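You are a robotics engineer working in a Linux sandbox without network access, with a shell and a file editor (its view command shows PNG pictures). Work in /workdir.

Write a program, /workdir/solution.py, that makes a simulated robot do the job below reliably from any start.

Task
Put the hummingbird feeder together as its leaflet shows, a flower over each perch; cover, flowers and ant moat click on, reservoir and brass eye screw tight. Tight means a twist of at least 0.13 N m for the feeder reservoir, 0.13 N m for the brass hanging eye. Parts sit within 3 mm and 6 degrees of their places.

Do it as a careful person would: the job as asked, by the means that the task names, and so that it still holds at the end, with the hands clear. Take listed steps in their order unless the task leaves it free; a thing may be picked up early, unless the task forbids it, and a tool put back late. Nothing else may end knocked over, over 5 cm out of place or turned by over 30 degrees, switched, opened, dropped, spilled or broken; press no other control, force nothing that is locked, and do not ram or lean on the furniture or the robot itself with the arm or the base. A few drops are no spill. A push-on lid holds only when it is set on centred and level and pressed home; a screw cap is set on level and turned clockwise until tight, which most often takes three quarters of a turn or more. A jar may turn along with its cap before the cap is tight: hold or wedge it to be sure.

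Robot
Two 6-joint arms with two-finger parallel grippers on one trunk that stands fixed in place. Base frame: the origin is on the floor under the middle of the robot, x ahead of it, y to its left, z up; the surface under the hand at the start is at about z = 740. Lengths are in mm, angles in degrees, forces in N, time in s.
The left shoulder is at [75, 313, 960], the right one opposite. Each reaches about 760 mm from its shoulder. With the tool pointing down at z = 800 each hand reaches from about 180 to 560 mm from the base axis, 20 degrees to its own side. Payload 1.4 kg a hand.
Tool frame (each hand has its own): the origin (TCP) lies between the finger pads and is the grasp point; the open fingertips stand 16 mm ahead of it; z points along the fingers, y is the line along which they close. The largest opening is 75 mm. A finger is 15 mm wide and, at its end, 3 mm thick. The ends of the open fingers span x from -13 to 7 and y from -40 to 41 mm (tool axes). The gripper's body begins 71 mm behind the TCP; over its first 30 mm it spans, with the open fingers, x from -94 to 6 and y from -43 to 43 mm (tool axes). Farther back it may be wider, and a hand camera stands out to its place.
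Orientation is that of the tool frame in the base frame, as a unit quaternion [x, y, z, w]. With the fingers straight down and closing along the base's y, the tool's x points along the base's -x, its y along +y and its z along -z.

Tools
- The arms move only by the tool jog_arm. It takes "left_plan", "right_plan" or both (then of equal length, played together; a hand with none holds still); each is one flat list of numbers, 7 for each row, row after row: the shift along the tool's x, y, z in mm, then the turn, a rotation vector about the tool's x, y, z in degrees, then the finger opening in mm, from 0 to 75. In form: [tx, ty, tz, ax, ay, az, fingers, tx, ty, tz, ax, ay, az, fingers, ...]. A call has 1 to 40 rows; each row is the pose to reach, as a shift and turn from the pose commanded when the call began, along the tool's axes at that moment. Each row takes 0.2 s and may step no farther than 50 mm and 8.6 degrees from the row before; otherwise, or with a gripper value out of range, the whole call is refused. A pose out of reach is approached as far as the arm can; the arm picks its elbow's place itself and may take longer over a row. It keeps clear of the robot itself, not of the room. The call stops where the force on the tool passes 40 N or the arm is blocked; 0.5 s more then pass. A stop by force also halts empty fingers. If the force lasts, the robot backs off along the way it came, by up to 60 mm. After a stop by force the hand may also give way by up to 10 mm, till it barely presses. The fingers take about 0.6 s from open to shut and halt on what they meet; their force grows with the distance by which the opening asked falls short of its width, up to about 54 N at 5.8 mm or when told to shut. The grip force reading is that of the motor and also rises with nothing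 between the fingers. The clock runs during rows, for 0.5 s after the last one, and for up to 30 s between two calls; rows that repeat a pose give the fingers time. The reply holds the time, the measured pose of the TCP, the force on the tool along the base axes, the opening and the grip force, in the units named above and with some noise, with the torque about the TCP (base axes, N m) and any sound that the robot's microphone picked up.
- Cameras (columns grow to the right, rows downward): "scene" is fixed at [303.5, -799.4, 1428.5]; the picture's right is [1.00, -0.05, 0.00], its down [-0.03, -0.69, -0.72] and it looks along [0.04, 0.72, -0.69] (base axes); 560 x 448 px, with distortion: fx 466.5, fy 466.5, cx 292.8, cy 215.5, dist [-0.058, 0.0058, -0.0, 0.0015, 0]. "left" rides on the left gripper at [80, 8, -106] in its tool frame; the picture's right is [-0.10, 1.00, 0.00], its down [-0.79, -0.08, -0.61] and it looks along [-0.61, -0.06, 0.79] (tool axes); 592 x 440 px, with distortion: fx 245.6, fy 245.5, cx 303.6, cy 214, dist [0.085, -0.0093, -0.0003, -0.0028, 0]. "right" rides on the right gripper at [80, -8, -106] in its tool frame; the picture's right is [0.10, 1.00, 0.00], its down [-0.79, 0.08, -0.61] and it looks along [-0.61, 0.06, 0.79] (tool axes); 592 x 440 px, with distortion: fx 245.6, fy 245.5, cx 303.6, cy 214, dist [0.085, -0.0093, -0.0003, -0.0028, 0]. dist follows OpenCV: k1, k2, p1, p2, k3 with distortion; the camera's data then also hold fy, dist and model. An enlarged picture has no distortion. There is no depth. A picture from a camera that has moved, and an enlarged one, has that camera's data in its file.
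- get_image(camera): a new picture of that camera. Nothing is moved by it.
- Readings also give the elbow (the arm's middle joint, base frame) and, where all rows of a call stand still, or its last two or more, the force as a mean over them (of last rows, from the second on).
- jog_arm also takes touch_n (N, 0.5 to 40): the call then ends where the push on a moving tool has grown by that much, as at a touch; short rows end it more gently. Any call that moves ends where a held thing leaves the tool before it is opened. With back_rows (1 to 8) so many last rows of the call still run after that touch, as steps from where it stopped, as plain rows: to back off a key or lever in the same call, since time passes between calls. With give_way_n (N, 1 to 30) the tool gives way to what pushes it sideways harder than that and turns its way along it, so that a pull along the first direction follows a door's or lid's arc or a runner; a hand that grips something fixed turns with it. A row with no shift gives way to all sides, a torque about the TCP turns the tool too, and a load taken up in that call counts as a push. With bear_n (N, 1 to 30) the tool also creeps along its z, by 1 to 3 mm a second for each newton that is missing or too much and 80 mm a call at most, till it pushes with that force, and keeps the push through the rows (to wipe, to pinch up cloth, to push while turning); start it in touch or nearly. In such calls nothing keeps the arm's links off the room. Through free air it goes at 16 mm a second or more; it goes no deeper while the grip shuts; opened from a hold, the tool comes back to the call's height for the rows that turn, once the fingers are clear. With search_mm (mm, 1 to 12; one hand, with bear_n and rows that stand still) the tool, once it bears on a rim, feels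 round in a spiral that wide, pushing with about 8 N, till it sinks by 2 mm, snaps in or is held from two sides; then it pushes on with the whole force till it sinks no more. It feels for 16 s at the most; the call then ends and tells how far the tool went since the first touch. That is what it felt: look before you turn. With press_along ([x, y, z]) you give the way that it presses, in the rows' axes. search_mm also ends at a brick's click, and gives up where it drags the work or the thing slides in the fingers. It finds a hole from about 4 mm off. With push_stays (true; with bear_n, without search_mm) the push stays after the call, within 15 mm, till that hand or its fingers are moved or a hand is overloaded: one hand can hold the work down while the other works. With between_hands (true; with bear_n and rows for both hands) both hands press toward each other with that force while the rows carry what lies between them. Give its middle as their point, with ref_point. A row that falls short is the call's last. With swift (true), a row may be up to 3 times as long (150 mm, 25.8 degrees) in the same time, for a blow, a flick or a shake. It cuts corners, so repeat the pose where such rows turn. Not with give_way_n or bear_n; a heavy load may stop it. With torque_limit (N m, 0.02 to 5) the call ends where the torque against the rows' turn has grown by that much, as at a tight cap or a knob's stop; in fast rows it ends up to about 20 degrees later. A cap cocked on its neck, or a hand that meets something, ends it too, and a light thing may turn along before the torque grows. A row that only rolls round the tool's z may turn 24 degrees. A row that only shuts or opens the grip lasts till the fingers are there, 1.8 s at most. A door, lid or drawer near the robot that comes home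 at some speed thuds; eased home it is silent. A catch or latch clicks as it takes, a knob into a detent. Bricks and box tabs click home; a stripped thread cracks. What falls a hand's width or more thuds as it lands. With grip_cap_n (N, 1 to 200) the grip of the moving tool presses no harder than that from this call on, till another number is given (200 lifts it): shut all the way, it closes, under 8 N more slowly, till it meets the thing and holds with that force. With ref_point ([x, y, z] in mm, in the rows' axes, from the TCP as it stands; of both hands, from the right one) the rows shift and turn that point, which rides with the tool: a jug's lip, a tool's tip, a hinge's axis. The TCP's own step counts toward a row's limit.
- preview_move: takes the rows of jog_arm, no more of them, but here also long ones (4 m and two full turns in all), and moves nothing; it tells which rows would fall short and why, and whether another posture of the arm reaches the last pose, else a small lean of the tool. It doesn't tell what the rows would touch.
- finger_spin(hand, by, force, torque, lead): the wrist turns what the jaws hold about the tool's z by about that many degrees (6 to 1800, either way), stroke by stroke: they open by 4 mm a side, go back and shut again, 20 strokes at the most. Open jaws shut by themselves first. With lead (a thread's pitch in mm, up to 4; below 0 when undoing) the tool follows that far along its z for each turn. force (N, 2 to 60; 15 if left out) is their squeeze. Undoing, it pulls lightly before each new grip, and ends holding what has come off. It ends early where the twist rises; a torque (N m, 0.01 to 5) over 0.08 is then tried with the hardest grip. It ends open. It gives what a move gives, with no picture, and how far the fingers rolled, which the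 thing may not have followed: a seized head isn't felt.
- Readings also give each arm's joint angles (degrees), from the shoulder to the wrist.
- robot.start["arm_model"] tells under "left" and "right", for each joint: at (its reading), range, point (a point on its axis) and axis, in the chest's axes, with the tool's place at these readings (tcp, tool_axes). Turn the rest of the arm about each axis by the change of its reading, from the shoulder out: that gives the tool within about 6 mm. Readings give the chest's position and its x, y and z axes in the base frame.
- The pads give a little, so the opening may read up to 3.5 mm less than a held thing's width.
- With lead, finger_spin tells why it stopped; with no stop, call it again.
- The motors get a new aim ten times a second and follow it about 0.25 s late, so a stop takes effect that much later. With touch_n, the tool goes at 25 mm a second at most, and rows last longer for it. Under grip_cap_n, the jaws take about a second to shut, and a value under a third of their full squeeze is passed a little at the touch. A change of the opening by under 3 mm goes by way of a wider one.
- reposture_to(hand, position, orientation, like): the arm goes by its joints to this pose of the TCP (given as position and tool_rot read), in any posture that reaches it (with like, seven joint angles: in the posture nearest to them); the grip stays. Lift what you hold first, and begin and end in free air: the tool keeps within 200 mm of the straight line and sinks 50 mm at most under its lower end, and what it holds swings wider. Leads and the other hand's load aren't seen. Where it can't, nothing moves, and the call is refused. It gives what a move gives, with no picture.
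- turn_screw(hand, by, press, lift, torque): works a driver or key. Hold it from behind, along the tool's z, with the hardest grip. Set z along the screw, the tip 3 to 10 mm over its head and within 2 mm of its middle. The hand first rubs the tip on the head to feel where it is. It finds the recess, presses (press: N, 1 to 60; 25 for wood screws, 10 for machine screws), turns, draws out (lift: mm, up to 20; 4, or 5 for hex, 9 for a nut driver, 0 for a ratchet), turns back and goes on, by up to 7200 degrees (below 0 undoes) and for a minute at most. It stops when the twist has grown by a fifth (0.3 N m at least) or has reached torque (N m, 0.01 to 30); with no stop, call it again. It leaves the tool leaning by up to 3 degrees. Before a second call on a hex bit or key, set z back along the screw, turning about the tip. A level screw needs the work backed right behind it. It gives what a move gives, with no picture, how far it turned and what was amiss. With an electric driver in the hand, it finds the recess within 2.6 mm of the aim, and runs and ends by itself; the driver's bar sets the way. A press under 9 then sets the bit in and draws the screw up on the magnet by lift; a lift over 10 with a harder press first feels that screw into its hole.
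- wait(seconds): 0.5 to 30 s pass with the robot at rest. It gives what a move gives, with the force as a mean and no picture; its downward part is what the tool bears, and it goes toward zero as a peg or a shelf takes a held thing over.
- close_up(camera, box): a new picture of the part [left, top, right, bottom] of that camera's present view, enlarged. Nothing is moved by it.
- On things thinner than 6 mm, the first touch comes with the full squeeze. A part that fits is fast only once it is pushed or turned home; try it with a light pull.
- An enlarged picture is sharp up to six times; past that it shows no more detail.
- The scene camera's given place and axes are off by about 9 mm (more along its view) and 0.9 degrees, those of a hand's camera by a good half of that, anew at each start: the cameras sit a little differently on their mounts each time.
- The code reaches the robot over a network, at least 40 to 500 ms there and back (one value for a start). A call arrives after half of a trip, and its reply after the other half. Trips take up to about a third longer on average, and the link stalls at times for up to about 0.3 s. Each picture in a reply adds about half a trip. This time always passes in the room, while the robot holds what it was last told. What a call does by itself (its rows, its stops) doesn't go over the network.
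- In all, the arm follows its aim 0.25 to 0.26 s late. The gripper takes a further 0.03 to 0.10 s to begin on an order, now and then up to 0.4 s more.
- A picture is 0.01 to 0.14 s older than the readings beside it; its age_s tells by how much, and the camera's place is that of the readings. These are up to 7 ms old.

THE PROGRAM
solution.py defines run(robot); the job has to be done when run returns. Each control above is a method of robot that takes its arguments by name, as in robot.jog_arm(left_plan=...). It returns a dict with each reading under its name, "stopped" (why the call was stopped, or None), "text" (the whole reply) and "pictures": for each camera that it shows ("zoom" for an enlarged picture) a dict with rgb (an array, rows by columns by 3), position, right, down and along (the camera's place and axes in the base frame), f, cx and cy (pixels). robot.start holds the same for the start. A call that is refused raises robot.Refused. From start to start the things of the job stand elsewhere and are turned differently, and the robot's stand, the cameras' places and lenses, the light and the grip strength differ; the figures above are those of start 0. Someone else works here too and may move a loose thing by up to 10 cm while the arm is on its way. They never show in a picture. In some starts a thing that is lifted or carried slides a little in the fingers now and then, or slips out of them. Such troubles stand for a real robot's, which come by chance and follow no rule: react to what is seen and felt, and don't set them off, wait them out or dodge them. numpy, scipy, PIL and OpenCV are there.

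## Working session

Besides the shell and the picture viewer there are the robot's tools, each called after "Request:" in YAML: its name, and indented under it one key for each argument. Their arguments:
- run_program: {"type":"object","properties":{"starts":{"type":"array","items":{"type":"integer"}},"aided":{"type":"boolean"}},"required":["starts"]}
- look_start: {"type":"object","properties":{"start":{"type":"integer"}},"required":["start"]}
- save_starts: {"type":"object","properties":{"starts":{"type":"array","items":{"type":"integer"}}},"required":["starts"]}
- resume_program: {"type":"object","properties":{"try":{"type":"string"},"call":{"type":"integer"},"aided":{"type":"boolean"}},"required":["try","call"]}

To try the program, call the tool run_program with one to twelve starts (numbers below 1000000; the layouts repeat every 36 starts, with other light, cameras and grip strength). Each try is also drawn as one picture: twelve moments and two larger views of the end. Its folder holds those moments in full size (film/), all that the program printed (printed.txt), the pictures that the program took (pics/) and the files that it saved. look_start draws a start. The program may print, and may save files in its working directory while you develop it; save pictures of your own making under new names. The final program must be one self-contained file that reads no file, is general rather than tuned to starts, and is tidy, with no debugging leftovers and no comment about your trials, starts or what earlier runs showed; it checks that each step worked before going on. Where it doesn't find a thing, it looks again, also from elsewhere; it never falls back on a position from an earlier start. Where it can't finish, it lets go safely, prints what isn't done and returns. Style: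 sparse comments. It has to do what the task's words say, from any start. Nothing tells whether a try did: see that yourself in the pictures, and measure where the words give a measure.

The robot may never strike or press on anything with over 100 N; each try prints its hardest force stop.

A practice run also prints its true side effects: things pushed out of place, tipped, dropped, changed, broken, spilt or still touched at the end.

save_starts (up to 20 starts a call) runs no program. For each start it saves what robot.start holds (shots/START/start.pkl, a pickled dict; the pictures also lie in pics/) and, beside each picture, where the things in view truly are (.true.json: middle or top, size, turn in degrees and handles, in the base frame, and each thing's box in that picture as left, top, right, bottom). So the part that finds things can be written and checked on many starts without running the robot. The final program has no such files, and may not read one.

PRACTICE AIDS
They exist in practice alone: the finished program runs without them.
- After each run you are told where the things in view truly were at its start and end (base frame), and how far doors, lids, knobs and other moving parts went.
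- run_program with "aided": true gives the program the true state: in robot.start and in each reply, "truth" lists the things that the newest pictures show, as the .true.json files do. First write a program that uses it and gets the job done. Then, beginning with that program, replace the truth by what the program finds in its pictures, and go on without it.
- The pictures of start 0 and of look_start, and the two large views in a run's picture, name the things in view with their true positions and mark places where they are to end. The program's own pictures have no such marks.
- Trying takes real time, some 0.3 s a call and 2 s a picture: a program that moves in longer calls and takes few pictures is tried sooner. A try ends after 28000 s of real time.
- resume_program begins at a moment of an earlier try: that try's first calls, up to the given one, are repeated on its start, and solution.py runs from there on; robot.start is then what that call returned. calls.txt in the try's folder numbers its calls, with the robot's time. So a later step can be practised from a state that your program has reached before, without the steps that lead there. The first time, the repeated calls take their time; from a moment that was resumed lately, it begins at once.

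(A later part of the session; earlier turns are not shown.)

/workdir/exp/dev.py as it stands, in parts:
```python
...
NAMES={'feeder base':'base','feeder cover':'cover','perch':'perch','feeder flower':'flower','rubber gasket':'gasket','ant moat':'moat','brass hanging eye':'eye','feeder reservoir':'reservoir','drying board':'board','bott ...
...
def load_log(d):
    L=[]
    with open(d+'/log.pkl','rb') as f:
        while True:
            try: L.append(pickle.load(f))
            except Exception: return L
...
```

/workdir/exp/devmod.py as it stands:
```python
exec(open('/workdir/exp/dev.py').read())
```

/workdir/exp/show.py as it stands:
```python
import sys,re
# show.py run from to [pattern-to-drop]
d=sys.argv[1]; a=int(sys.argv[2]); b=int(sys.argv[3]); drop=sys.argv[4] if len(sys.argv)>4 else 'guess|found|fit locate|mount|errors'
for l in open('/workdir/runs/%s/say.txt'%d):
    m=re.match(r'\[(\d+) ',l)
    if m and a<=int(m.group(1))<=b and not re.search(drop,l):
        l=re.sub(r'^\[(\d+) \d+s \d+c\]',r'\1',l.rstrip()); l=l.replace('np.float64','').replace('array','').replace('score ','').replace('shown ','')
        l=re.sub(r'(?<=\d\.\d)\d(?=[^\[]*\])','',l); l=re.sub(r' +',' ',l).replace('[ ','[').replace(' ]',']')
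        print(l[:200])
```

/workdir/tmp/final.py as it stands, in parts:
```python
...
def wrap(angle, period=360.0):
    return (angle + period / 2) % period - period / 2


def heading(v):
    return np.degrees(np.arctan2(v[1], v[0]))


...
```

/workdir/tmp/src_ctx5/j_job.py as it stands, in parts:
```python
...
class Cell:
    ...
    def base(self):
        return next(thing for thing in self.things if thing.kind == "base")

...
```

```bash
cd /workdir; python3 exp/show.py 044_start16 0 1000 'guess|found|mount|errors|route|fit at' | cut -c1-150
```

```text
608 base stays 0.7
608 ===== reservoir
611 fit locate reservoir 0.77 1.00 [-2.1 -6.8 -0.3 0.5 0.3 2.8]
611 plan reservoir [495. 356. 802.] tilt 0 cost 0.6 left lean 0 w 56 open 75 tool 0 > 0
614 fit reservoir 0.20 1.00 [0.5 -0.3 0.0 0.2 -0. 0.0]
615 fit locate reservoir 0.80 1.00 [-1.5 2.4 0.6 -0.5 -0.0 -0.5]
618 fit reservoir 0.83 1.00 [1.2 0.5 -0.1 -0.0 -0.3 -1.2]
623 at grasp [-1.6 -0.3 -0.8 -0.2 0.1 -0.0]
625 gripped 55.0 of 56.0
627 hold 0.69, other 0.70
627 fit held reservoir 0.69 0.90 [0.0 0.9 0.0 -1.2 0.4 -0.1]
630 fit held reservoir 0.77 0.91 [0.2 0.6 0.0 -0.5 0.1 -0.1]
631 fit base 0.91 0.48 [-0.3 2.2 -0.2 0.0 -0.1 -1.1]
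634 fit base 0.91 0.50 [-0.6 -2.5 0.3 -0.1 -0.1 -0.1]
641 peck reservoir [0. 0.] rise -0.0 [2.7 -0.7 6.0] [-0.7 1.4 -2.6] F [-0.6 0. 0.1]
642 HEARD pop
642 push 4 [-2.7 2.6 5.3 0.6 1.4 0.0] [0.7 0.9 4.8] 0
643 HEARD snap
644 HEARD pop
645 HEARD snap
645 stroke reservoir 195 of [196] False [2.8 -1.6 4.8] [0.1 0.4 0.0]
647 fit base 0.86 0.39 [1.7 -1.4 0.6 -0.3 -0.0 -4.7]
648 turned 195 False
651 fit base 0.88 0.45 [-2.2 0.5 -0.0 0.1 -0.3 -0.6]
653 regrip reservoir span 220 width 54.4 of 56.0 True
656 stroke reservoir 209 of [210] False [3.4 -1.7 3.3] [-0.0 0.3 0.0]
658 fit base 0.81 0.47 [3.9 -1.5 0.5 -0.4 -0.6 -2.9]
659 turned 404 False
662 fit base 0.89 0.44 [-2.0 -0.5 -0.0 0.0 0.1 -0.5]
666 regrip reservoir span 220 width 54.1 of 56.0 True
669 stroke reservoir 216 of [217] False [1. -1.2 0.8] [-0.0 0.1 0.0]
671 fit base 0.85 0.45 [3.3 -0.7 0.4 -0.5 -0.5 -1.5]
672 turned 620 False
675 fit base 0.90 0.43 [-3.7 -2.2 -0.0 0.0 0.2 -0.5]
678 regrip reservoir span 220 width 54.5 of 56.0 True
680 stroke reservoir 48 of [49.] False [-2.4 2.3 3.6] [-0.0 -0.1 0.0]
682 fit base 0.93 0.39 [3.1 1.0 -0.1 0.6 -0.1 0.6]
683 turned 669 False
685 fit base 0.90 0.44 [-1.7 0.3 0.0 -0.2 0.3 -0.2]
687 regrip reservoir span 220 width 54.4 of 56.0 True
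689 stroke reservoir 12 of [129] True [0.3 -0.1 3.7] [0.1 0.3 0.]
691 stroke reservoir 28 of [30] False [1.8 -2. 10.8] [0.3 0.3 0.0]
693 fit base 0.95 0.42 [2.2 0.7 -0.2 0.5 -0.4 0.4]
694 turned 710 False
696 fit base 0.93 0.43 [-1.3 0.6 0.0 -0.0 0.3 -0.4]
700 regrip reservoir span 220 width 54.4 of 56.0 True
702 stroke reservoir 30 of [129] True [-0.7 -0.9 3.5] [0.2 -0.0 -0.0]
704 stroke reservoir 1 of [30] True [0.5 -0.7 3.1] [0.1 0.0 -0.0]
706 fit base 0.98 0.46 [1.3 -1.1 -0.5 0.1 -0.0 0.3]
707 turned 741 True
708 base stays 0.9
708 ===== moat
712 fit locate moat 0.96 1.00 [0.0 -5.0 1.6 0.5 0.0 -0.3]
712 plan moat [446. 435. 761.] tilt 0 cost 1.0 left lean -10 w 53 open 75 tool 10 > 10
715 fit moat 0.97 1.00 [-0.6 2.2 0.9 0.0 -0.0 1.1]
718 fit moat 0.97 1.00 [-0.1 0.8 -0.0 0.0 0.0 0.5]
720 at grasp [-0.6 0.1 0.6 0.0 0.3 -0.2]
722 gripped 50.9 of 53.0
724 fit held moat 0.94 0.91 [0.2 -0.8 0.3 -0.1 0.2 0.2]
727 fit held moat 0.92 0.92 [-0.1 -0.0 0.1 0.0 -0.0 0.1]
728 fit base 0.91 0.24 [0.6 1.0 0.9 -0.0 0.1 0.2]
731 fit base 0.98 0.26 [-1.2 -1.2 -0.1 0.0 0.1 -0.3]
734 peck moat [0. 0.] rise -0.0 [0.2 -0.4 4.2] [-0.4 0.0 -1.2] [-0.8 0.3 -6.2] F [-0.5 0.3 1.1]
736 HEARD snap
736 push 6 [-1.0 0.5 -0.4 0.5 0.8 0.2] [-1.9 0.2 8.6] 1
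741 fit base 0.95 0.41 [0.0 -0.0 0.4 -0.0 -0.0 0.0]
742 fit seated moat 0.97 0.98 [-0.2 0.3 0.2 -0.0 -0.3 -0.3]
742 shows moat 0.98 0.98
742 base stays 0.9
742 ===== eye
746 fit locate eye 0.93 1.00 [1.5 -0.2 2.0 -0.3 0.0 -9.3]
746 plan eye [224. 143. 760.] tilt 0 cost 3.7 left lean -20 w 28.3 open 37.3 tool 20 > 20
751 fit eye 0.95 1.00 [-2.6 0.6 1.2 0.1 0.1 -0.9]
751 plan eye [221. 143. 761.] tilt 0 cost 4.0 left lean 20 w 28.3 open 50.3 tool 20 > 20
756 fit eye 0.90 1.00 [3.2 1.0 0.0 -0.3 -0.3 0.7]
760 fit eye 0.88 1.00 [-1.2 -0.7 0.8 -0.1 -0.2 -0.0]
763 at grasp [-0.0 -0.1 -0.3 1.6 -0.2 0.2]
765 gripped 27.6 of 28.3
767 fit held eye 0.86 0.92 [0.5 -1.0 -0.4 0.1 0.0 -0.2]
768 refused [18.0 -20.7 126.2 65.9 69.2 102.3] [52.8 19.3 82.3 76.7 111.9 -91.9]
768 TROUBLE jog_arm was refused: row 1 steps farther than a row can; nothing moved call:28 < steer:125 < jump:106 < travel:50 < enter:97 < fit_part:13
775 fit held eye 0.85 0.91 [0.1 -0.2 -0.2 0.8 -0.0 -0.1]
778 set down eye [245. 220.] [-1.7 2.7 0.2 0.2 0.0 -0.2] [0.2 -1.2 6.6]
818 fit locate base 0.77 0.56 [-0.3 -0.0 -0.4 -0.2 0.1 0.1]
819 shows perch 0.49 0.30
819 shows perch 0.85 0.43
819 shows perch 0.85 0.83
819 shows perch 0.74 0.02
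819 shows flower 0.03 0.00
819 shows flower 0.75 0.95
819 shows flower 0.75 0.90
819 shows flower 0.55 0.92
819 shows moat 0.97 0.94
819 shows eye 0.70 0.05
819 base stays 0.9
819 ===== eye
823 fit locate eye 0.93 1.00 [3.3 -0.1 0.4 -0.3 0.3 -0.2]
823 plan eye [246. 223. 760.] tilt 0 cost 2.0 left lean -10 w 28.3 open 50.3 tool 10 > 10
828 fit eye 0.96 1.00 [-1.6 0.5 0.1 0.3 -0. -0.4]
832 fit eye 0.97 1.00 [-0.2 -0.1 0.2 -0.1 0.0 -0.0]
837 at grasp [1.7 -0.8 1.8 0.0 -0.3 0.1]
839 gripped 27.6 of 28.3
841 fit held eye 0.75 0.89 [0.9 -0.9 -0.5 -0.0 0.3 0.3]
845 fit held eye 0.91 0.90 [-0.1 -1. -0.2 2.2 -0.5 -0.7]
846 fit base 0.97 0.29 [-0.1 -1.2 0.3 -0.0 0.1 -0.2]
849 fit base 0.95 0.29 [0.0 -0.1 0.4 -0.1 0.0 -0.1]
850 fit top 0.98 0.71 [-0.1 0.4 0.3 -0.1 -0.2 -0.0]
855 peck eye [0. 0.] rise -0.0 [0.2 0.0 1.7] [0.1 0.0 0.4] [-0.2 0.3 -0.3] [-1.2 1.1 -2.2] F [0.5 -0.8 0.7]
856 push 3 [-1.5 1.4 4.1 0.3 1.4 0.4] [-2.4 -0.2 3.8] 0
858 stroke eye 118 of [119] False [0.8 -1. 5.] [-0.1 -0.0 0.0]
860 fit base 0.85 0.46 [1.0 6.2 0.5 0.1 0.9 -3.3]
861 turned 118 False
864 fit base 0.97 0.30 [0.9 -0.5 -0.5 -0.0 -0.1 -0.4]
865 fit top 0.99 0.73 [-0.3 -0.0 0.0 0.0 -0.1 -0.0]
869 regrip eye span 180 width 27.6 of 28.3 True
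872 stroke eye 174 of [175] False [0.9 -0.9 4.4] [-0.0 -0.2 0.0]
874 fit base 0.79 0.29 [-1.1 5.6 1.2 -0.1 0.2 -2.7]
875 turned 292 False
878 fit base 0.83 0.30 [1.9 -0.3 0.1 0.0 -0.2 -0.4]
879 fit top 0.99 0.73 [-0.1 0.4 0.3 -0.0 -0.2 0.0]
881 regrip eye span 190 width 27.4 of 28.3 True
884 stroke eye 188 of [189] False [-2.3 1.4 1.8] [-0.2 -0.1 0.0]
886 fit base 0.90 0.24 [-0.5 3.5 -0.1 -0.3 0.0 -6.4]
887 turned 480 False
890 fit base 0.99 0.26 [0.5 -0.5 -0.3 0. 0.1 -0.1]
891 fit top 0.99 0.73 [0.2 -0.4 0.0 -0.0 -0.2 -0.0]
895 regrip eye span 180 width 27.6 of 28.3 True
897 HEARD pop
898 stroke eye 174 of [175] False [-2. 2. 3.6] [-0.1 -0.1 0.0]
900 fit base 0.80 0.32 [1.3 4.1 0.7 -0.2 0.3 -1.3]
900 cover turn -3.3
902 fit base 0.89 0.31 [-0.2 -1.8 0.2 -0.4 0.4 -2.6]
902 cover turn -0.1
903 turned 654 False
907 fit base 0.96 0.45 [-0.1 0.5 -0.5 0.1 0.3 0.2]
911 HEARD snap
911 pressed cover [0.8 -1.8 1.9 -0.1 -0.3 -0.5] [-4.2 2.4 4.7] 1
913 base stays 0.7
918 fit base 0.97 0.29 [1.3 0.1 0.1 -0.1 -0.1 -0.1]
920 fit base 0.95 0.31 [0.7 1.0 -0.4 -0.0 -0.0 0.2]
921 fit top 0.98 0.73 [-0.4 0.3 0.1 -0.0 -0.2 0.0]
923 regrip eye span 180 width 27.4 of 28.3 False
926 stroke eye 174 of [175] False [-2.8 1.9 2.4] [-0.2 -0.0 0.0]
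928 fit base 0.96 0.23 [-0.6 0.8 0.3 -0.4 0.2 -0.8]
929 turned 829 False
932 fit base 0.99 0.27 [1.3 -0.2 -0.2 0.0 -0.1 -0.1]
933 fit top 0.98 0.73 [0.1 -0.0 0.1 -0.0 -0.1 0.0]
937 regrip eye span 190 width 27.2 of 28.3 True
940 HEARD pop
940 stroke eye 161 of [161.] False [-0.4 1. 2.7] [-0.0 -0.1 0.0]
942 fit base 0.94 0.27 [-1.7 -1.5 -0.2 -1.0 0.1 0.1]
942 cover turn -0.2
943 turned 989 False
947 fit base 0.95 0.45 [0.3 0.4 -1.1 0.1 0.2 0.2]
951 HEARD snap
951 pressed cover [-1.5 0.2 2.5 0.6 -0.2 -0.5] [-2.3 -1.4 6.5] 1
953 base stays 0.7
958 fit base 0.94 0.08 [0.9 0.8 0.0 0.1 -0.4 -0.5]
960 fit base 0.94 0.27 [1.5 -1.5 0.2 -0.1 -0.2 0.0]
961 fit top 0.98 0.73 [-0.2 0.6 -0.0 -0.1 -0.3 -0.]
964 regrip eye span 210 width 27.2 of 28.3 False
968 stroke eye 128 of [129] False [-2.1 1. 13.] [0.0 -0.1 0.1]
970 fit base 0.92 0.27 [-2.2 -0.5 -0.2 -0.2 0.1 -0.1]
971 turned 1117 False
973 fit base 0.94 0.31 [2.1 1.6 -0.1 -0.0 -0.1 0.1]
974 fit top 0.95 0.75 [0.3 -0.7 -0.0 -0.0 -0.1 0.0]
978 regrip eye span 170 width 3.8 of 4.7 True
980 stroke eye 15 of [129] True [-0.3 0.8 3.6] [-0.0 -0.1 -0.0]
982 stroke eye 3 of [30] True [-0.2 -0.2 3.3] [-0.0 -0.1 -0.0]
984 fit base 0.78 0.25 [0.1 0.8 -0.4 0.2 -0.0 -0.7]
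985 turned 1135 True
989 shows perch 0.00 0.00
989 shows perch 0.84 0.14
989 shows perch 0.67 0.22
989 shows perch 0.83 0.00
989 shows flower 0.00 0.00
989 shows flower 0.75 0.60
989 shows flower 0.75 0.62
989 shows flower 0.71 0.61
989 shows moat 0.83 0.88
989 shows eye 0.95 0.59
991 end
```

View /workdir/runs/044_start16/film.png

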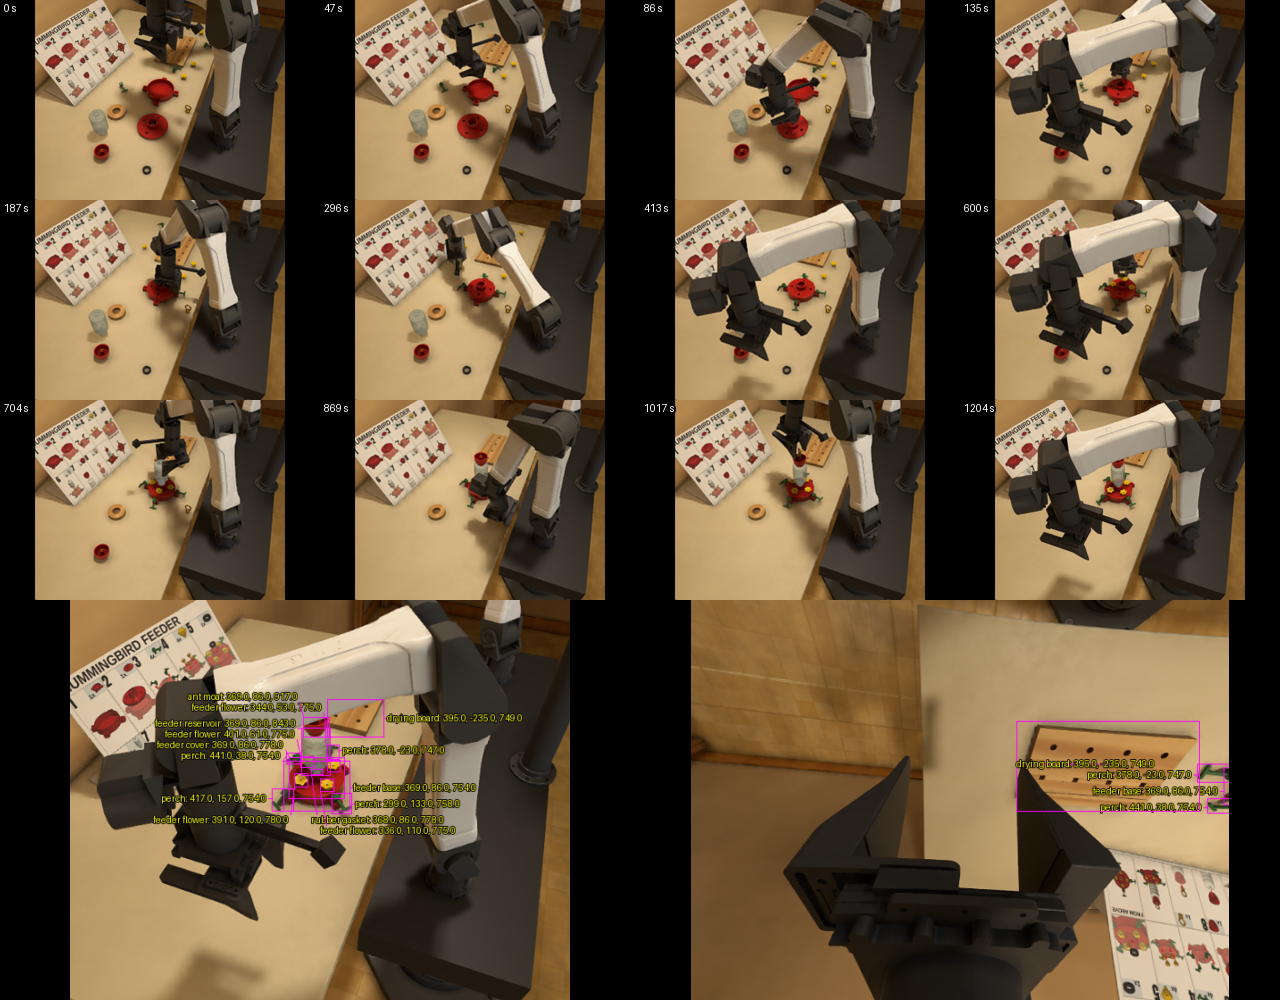

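```bash
cd /workdir; grep -n "route" runs/044_start16/say.txt | cut -c1-100; cat > exp/trace.py <<'E'
import sys; sys.path.insert(0,'/workdir/exp')
from devmod import *
# trace.py RUN n0 [from to]: true places of fitted perches and flowers against the base
run=sys.argv[1]; n=int(sys.argv[2]); a,b=(int(sys.argv[3]),int(sys.argv[4])) if len(sys.argv)>3 else (0,99999); last={}; base=None
for name,k,r in load_log('/workdir/runs/'+run):
    if name=='note': continue
    n+=1
    if not r.get('pictures') or not a<=n<=b: continue
    for t in r.get('truth',[]):
        if t['name']=='feeder base': base=t
    if base is None: continue
    out=[]
    for t in r.get('truth',[]):
        kd=NAMES[t['name']]; d=np.array(t['centre'])-base['centre']; rr=norm(d[:2])
        if kd in('perch','flower','cover') and rr<150:
            ang=heading(d)-base['yaw']; key=(kd,int(round(ang/90))%4 if kd!='cover' else 0)
            v=np.array([rr,d[2],wrap(ang,90) if kd!='cover' else wrap(t['yaw']-base['yaw'],90)])
            if key not in last or np.abs(last[key]-v).max()>1.9: last[key]=v; out.append('%s%d r%.0f z%.0f a%.0f'%(kd[:3],key[1],*v))
    if out: print(n,base['centre'],base['yaw'],' | '.join(out))
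E
python3 exp/trace.py 044_start16 608
```

```text
85:[751 861s 25c] route left spare -4.2 ends 19.6 stops 3
153:[904 1070s 60c] route left spare 3.8 ends 3.3 stops 1
173:[944 1134s 72c] route left spare 2.9 ends 3.6 stops 1
178:[953 1145s 73c] route left spare -6.9 ends 22.5 stops 3
611 [357.0, 73.0, 754.0] 95.0 per1 r85 z3 a-0 | per3 r86 z0 a1 | per0 r86 z0 a0 | per2 r86 z2 a8 | cov0 r0 z24 a1 | flo3 r41 z21 a1 | flo1 r41 z21 a1 | flo2 r41 z21 a1 | flo0 r42 z26 a5
647 [360.0, 72.0, 754.0] 90.0 per2 r84 z2 a10 | flo2 r41 z21 a-1
658 [360.0, 70.0, 755.0] 86.0 per2 r83 z1 a13 | cov0 r0 z24 a-1 | flo3 r41 z21 a-2 | flo0 r41 z26 a3
675 [361.0, 68.0, 754.0] 84.0 flo1 r41 z21 a-2
696 [361.0, 68.0, 754.0] 84.0 per2 r93 z-7 a17
860 [363.0, 72.0, 755.0] 81.0 per2 r96 z-8 a18 | flo0 r41 z27 a1
874 [363.0, 78.0, 755.0] 75.0 per2 r102 z-8 a23
886 [364.0, 80.0, 754.0] 71.0 per2 r104 z-7 a27
900 [366.0, 85.0, 754.0] 67.0 per2 r109 z-7 a29 | cov0 r1 z24 a-3
918 [367.0, 85.0, 754.0] 67.0 flo0 r40 z26 a3
984 [368.0, 86.0, 754.0] 56.0 per2 r109 z-7 a39 | flo0 r41 z26 a-0
989 [369.0, 86.0, 754.0] 56.0 flo3 r41 z21 a-4
```

```bash
cd /workdir; python3 exp/trace.py 043_start16 0 100 610; python3 exp/show.py 043_start16 110 580 'guess|found|mount|errors|route|fit at|fit base|fit perch|fit flower|fit locate|at grasp|shows|held' | cut -c1-170 | grep -v "^[0-9]* peck" ; for r in 043_start2 043_start12 043_start6 043_start7 043_start11; do echo $r;  python3 exp/trace.py $r 0 100 2000 | grep -v "^[0-9]* [^ ]* [^ ]* [^ ]* [^ ]* cov0" | cut -c1-140 | tail -12; done
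```

```text
109 [362.0, 80.0, 754.0] 97.0 cov0 r0 z24 a1 | flo2 r139 z-4 a-37
130 [362.0, 80.0, 754.0] 97.0 per2 r84 z48 a-0
134 [362.0, 80.0, 754.0] 97.0 per2 r86 z20 a0
147 [362.0, 80.0, 754.0] 97.0 per2 r85 z3 a-0
171 [362.0, 80.0, 754.0] 97.0 per1 r90 z42 a-3
175 [362.0, 80.0, 754.0] 97.0 per1 r85 z20 a0
187 [361.0, 80.0, 754.0] 97.0 per1 r85 z3 a-1
234 [361.0, 80.0, 754.0] 97.0 per3 r85 z49 a5
238 [361.0, 80.0, 754.0] 97.0 per3 r84 z18 a1
248 [359.0, 81.0, 754.0] 97.0 per3 r86 z3 a-0
294 [359.0, 81.0, 754.0] 97.0 per0 r89 z45 a4
298 [359.0, 81.0, 754.0] 97.0 per0 r84 z18 a-2
307 [359.0, 81.0, 754.0] 97.0 per0 r82 z19 a-2
333 [359.0, 78.0, 754.0] 97.0 flo2 r136 z-4 a-36
355 [359.0, 78.0, 754.0] 97.0 per0 r86 z3 a0
416 [359.0, 78.0, 754.0] 97.0 flo2 r136 z36 a-36
419 [359.0, 78.0, 754.0] 97.0 flo1 r41 z58 a-13
423 [359.0, 78.0, 754.0] 97.0 flo1 r40 z33 a2
430 [359.0, 78.0, 754.0] 97.0 flo1 r38 z33 a4
442 [359.0, 78.0, 754.0] 97.0 flo1 r41 z21 a-0
464 [359.0, 78.0, 754.0] 97.0 flo2 r42 z62 a3
468 [359.0, 78.0, 754.0] 97.0 flo2 r40 z33 a2
477 [359.0, 78.0, 754.0] 97.0 flo2 r40 z30 a5
491 [358.0, 79.0, 754.0] 97.0 flo2 r41 z21 a-0
509 [358.0, 79.0, 754.0] 97.0 flo3 r39 z53 a5
513 [358.0, 79.0, 754.0] 97.0 flo3 r41 z34 a-1
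521 [358.0, 78.0, 754.0] 96.0 flo3 r41 z29 a1
535 [356.0, 76.0, 754.0] 96.0 flo3 r41 z21 a1
556 [356.0, 76.0, 754.0] 96.0 flo0 r39 z57 a9
562 [356.0, 76.0, 754.0] 96.0 flo0 r42 z33 a-5
577 [356.0, 76.0, 754.0] 97.0 flo0 r41 z21 a-0
110 fit seated cover 0.98 0.99 [-0. 0.1 0.0 -0.0 0.1 -0.0]
110 ===== perch
114 plan perch [350. -80. 747.] tilt 23 cost 3.9 right lean 0 w 14 open 36 tool 23 > 0
125 gripped 13.3 of 14.0
142 push 2 [-0.9 -1.4 -0.0 0.7 -0.1 0.1] [-0.9 -0.6 5.5] 0
148 fit seated perch 1.00 0.87 [0.3 -0.8 1.5 3.1 0.2 0.1]
148 ===== perch
153 plan perch [534. 119. 747.] tilt 22 cost 3.6 left lean 0 w 14 open 36 tool 22 > 0
165 gripped 12.8 of 14.0
182 push 2 [-0.8 0.9 -0.4 0.4 0.3 -0.0] [1.2 -0.1 6.1] 0
188 fit seated perch 0.98 0.86 [-0.7 0.5 2.5 3.1 -4.5 0.5]
188 ===== perch
192 plan perch [251. -323. 747.] tilt 22 cost 14.4 right lean 30 w 14 open 36 tool 8 > 7 VIA [403. -453.]
205 gripped 13.2 of 14.0
213 set down perch [403. -453.] [0.4 -0.3 1.2 0.2 -0.2 -0.1] [-1.3 -0.8 5.1]
219 plan perch [413. -441. 747.] tilt 23 cost 5.1 right lean -20 w 14 open 36 tool 3 > 20
229 gripped 12.7 of 14.0
243 push 2 [-1.2 -0.8 -1.0 -0.6 -0.6 0.5] [0.4 0.6 5.9] 0
249 fit seated perch 0.96 0.69 [0.6 -0.1 0.8 -0.7 3.4 0.8]
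249 ===== perch
252 plan perch [565. -438. 748.] tilt 22 cost 15.8 right lean -40 w 14 open 36 tool 18 > 25 VIA [536. -64.]
264 gripped 12.7 of 14.0
272 set down perch [536. -64.] [-2.2 0.4 1.7 -0.0 0.1 0.0] [-1.1 -1.5 3.1]
278 plan perch [532. -44. 747.] tilt 23 cost 5.1 left lean -10 w 14 open 36 tool 33 > 10
289 gripped 13.2 of 14.0
350 push 2 [-2.8 2.6 -0.4 -0.7 0.4 -0.1] [-0.2 1.3 6.4] 0
356 fit seated perch 1.00 0.83 [-0.4 1.8 1.2 -5.1 -1.7 0.2]
356 ===== flower
360 TROUBLE the flower is not where it was locate:112 < examine:142 < fetch:116 < fit_part:104 < step:287 < assemble:312
398 ===== flower
402 plan flower [298. -40. 751.] tilt 0 cost 0.8 left lean 0 w 27 open 49 tool 0 > 0
414 gripped 24.0 of 27.0
436 push 6 [-0.6 0.1 4.7 -0.3 0.6 0.1] [0.3 -0.2 5.8] 0
437 HEARD snap
437 push 12 [-0.6 0.6 -0.7 -0.1 0.7 0.1] [0.6 -1. 11.3] 1
443 fit seated flower 0.93 0.96 [-0.8 -0.2 2.1 0.0 0.0 0.3]
443 ===== flower
447 plan flower [280. -140. 751.] tilt 0 cost 0.9 right lean 0 w 27 open 49 tool 0 > 0
459 gripped 23.9 of 27.0
461 hold 0.74, other 0.77
464 hold 0.74, other 0.85
485 push 6 [-3.1 -1.4 3.1 0.1 1.1 -0.0] [-0.5 0.1 7.1] 0
486 HEARD snap
486 push 12 [-3.4 -2.2 -2.2 -0.1 1.1 -0.0] [0.4 0.3 12.2] 1
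492 fit seated flower 0.88 0.95 [-0.9 0.6 1.6 0.3 0.4 0.4]
492 ===== flower
495 plan flower [560. -189. 751.] tilt 0 cost 4.5 right lean -20 w 27 open 49 tool 20 > 20
504 gripped 23.9 of 27.0
529 push 6 [-0.9 -0.9 4.0 -0.3 -0.2 0.1] [0.8 -0.6 6.5] 0
530 HEARD snap
530 push 12 [-1.9 -2.1 -1.8 -0.4 -0.0 0.1] [-0.4 -0.9 11.7] 1
536 fit seated flower 0.88 0.74 [-1.2 -0.9 0.9 -0.2 0.5 -0.0]
536 ===== flower
539 plan flower [314. -426. 751.] tilt 0 cost 4.9 right lean -10 w 27 open 49 tool 10 > 10
550 gripped 24.5 of 27.0
571 push 6 [-1.4 -0.3 3.2 0.1 0.3 0.3] [-0.7 -0.7 6.4] 0
572 HEARD snap
572 push 12 [-1.9 -1.1 -0.8 -0.0 0.5 0.3] [-0.5 -1.4 13.5] 1
578 fit seated flower 0.93 0.88 [0.4 -0.3 1.0 0.8 -0.3 0.4]
578 base stays 0.5
578 ===== gasket
043_start2
520 [305.0, 2.0, 754.0] 45.0 per2 r85 z19 a2
533 [306.0, 3.0, 754.0] 45.0 per2 r81 z20 a0
545 [305.0, 2.0, 754.0] 45.0 per2 r84 z3 a0
567 [305.0, 2.0, 754.0] 45.0 per1 r83 z40 a6
573 [305.0, 2.0, 754.0] 45.0 per1 r83 z20 a-0
581 [305.0, 2.0, 754.0] 45.0 per1 r83 z17 a1
590 [306.0, 2.0, 754.0] 45.0 per1 r83 z20 a1
601 [306.0, 2.0, 754.0] 46.0 per1 r83 z20 a-1
610 [306.0, 2.0, 754.0] 46.0 per1 r81 z20 a-1
637 [306.0, 1.0, 754.0] 46.0 per1 r81 z17 a0
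657 [306.0, 1.0, 754.0] 46.0 per1 r84 z19 a1
666 [307.0, 0.0, 754.0] 46.0 per1 r82 z20 a-0
043_start12
932 [346.0, 28.0, 754.0] 60.0 flo3 r41 z29 a2
933 [346.0, 28.0, 754.0] 60.0 per2 r85 z3 a1
940 [348.0, 30.0, 754.0] 62.0 flo3 r42 z34 a3
947 [348.0, 30.0, 754.0] 62.0 flo3 r44 z30 a-0
953 [348.0, 30.0, 754.0] 62.0 flo3 r41 z31 a2
1029 [348.0, 30.0, 754.0] 62.0 flo3 r40 z54 a12
1035 [348.0, 30.0, 754.0] 62.0 flo3 r43 z37 a2
1045 [348.0, 30.0, 754.0] 62.0 flo3 r43 z32 a5
1060 [349.0, 30.0, 754.0] 62.0 flo3 r42 z30 a1
1094 [350.0, 29.0, 754.0] 62.0 flo3 r40 z29 a1
1118 [350.0, 29.0, 754.0] 62.0 flo3 r42 z30 a6
1127 [350.0, 29.0, 754.0] 62.0 flo3 r43 z30 a2
043_start6
613 [485.0, -129.0, 754.0] -176.0 flo0 r39 z33 a-3
621 [485.0, -129.0, 754.0] -176.0 flo0 r36 z33 a-4
632 [485.0, -129.0, 754.0] -177.0 flo0 r39 z34 a-2
653 [487.0, -128.0, 754.0] -177.0 flo0 r36 z31 a-5
663 [487.0, -128.0, 754.0] -177.0 flo0 r38 z30 a-3
671 [488.0, -127.0, 754.0] -177.0 flo0 r40 z34 a-2
682 [488.0, -127.0, 754.0] -177.0 flo0 r38 z30 a0
700 [488.0, -127.0, 754.0] -177.0 flo0 r36 z33 a-3
717 [488.0, -127.0, 754.0] -178.0 flo0 r41 z21 a-1
772 [481.0, -130.0, 786.0] -178.0 per0 r85 z6 a0 | per2 r85 z0 a1 | flo1 r41 z21 a1
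775 [275.0, 47.0, 779.0] -134.0 per3 r85 z5 a-0 | per1 r85 z1 a-0 | flo1 r41 z19 a1
786 [284.0, 45.0, 754.0] -135.0 per3 r85 z3 a0 | per0 r85 z3 a0 | per2 r86 z3 a-0 | per1 r86 z3 a-0 | flo1 r42 z21 a-1
043_start7
317 [483.0, -37.0, 754.0] 167.0 flo1 r148 z29 a41
321 [483.0, -37.0, 754.0] 167.0 flo0 r38 z67 a-1
324 [483.0, -37.0, 754.0] 167.0 flo0 r41 z35 a-1
334 [482.0, -36.0, 754.0] 166.0 flo0 r40 z29 a-0
345 [482.0, -36.0, 754.0] 166.0 flo0 r41 z21 a1
366 [482.0, -36.0, 754.0] 166.0 flo1 r45 z63 a1
369 [482.0, -36.0, 754.0] 166.0 flo1 r42 z36 a-1
377 [482.0, -36.0, 754.0] 166.0 flo1 r38 z30 a3
391 [483.0, -36.0, 754.0] 167.0 flo1 r41 z21 a-1 | flo0 r41 z21 a-1
413 [483.0, -36.0, 754.0] 167.0 flo3 r47 z59 a-0
419 [483.0, -36.0, 754.0] 167.0 flo3 r42 z34 a1
433 [482.0, -35.0, 754.0] 167.0 flo3 r41 z21 a-1
043_start11
201 [312.0, 77.0, 754.0] -135.0 per1 r83 z21 a1
220 [312.0, 77.0, 754.0] -135.0 per1 r83 z19 a1
237 [312.0, 77.0, 754.0] -135.0 per1 r83 z23 a3
247 [312.0, 77.0, 754.0] -135.0 per1 r85 z20 a2
258 [312.0, 77.0, 754.0] -135.0 per1 r82 z20 a2
384 [312.0, 77.0, 754.0] -135.0 per2 r84 z49 a-0
388 [312.0, 77.0, 754.0] -135.0 per2 r83 z20 a-1
398 [312.0, 77.0, 754.0] -135.0 per2 r84 z18 a-1
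408 [311.0, 77.0, 754.0] -135.0 per2 r85 z3 a0
527 [311.0, 77.0, 754.0] -135.0 per1 r79 z49 a3
530 [311.0, 77.0, 754.0] -135.0 per1 r85 z21 a-1
541 [311.0, 77.0, 754.0] -135.0 per1 r85 z3 a0
```

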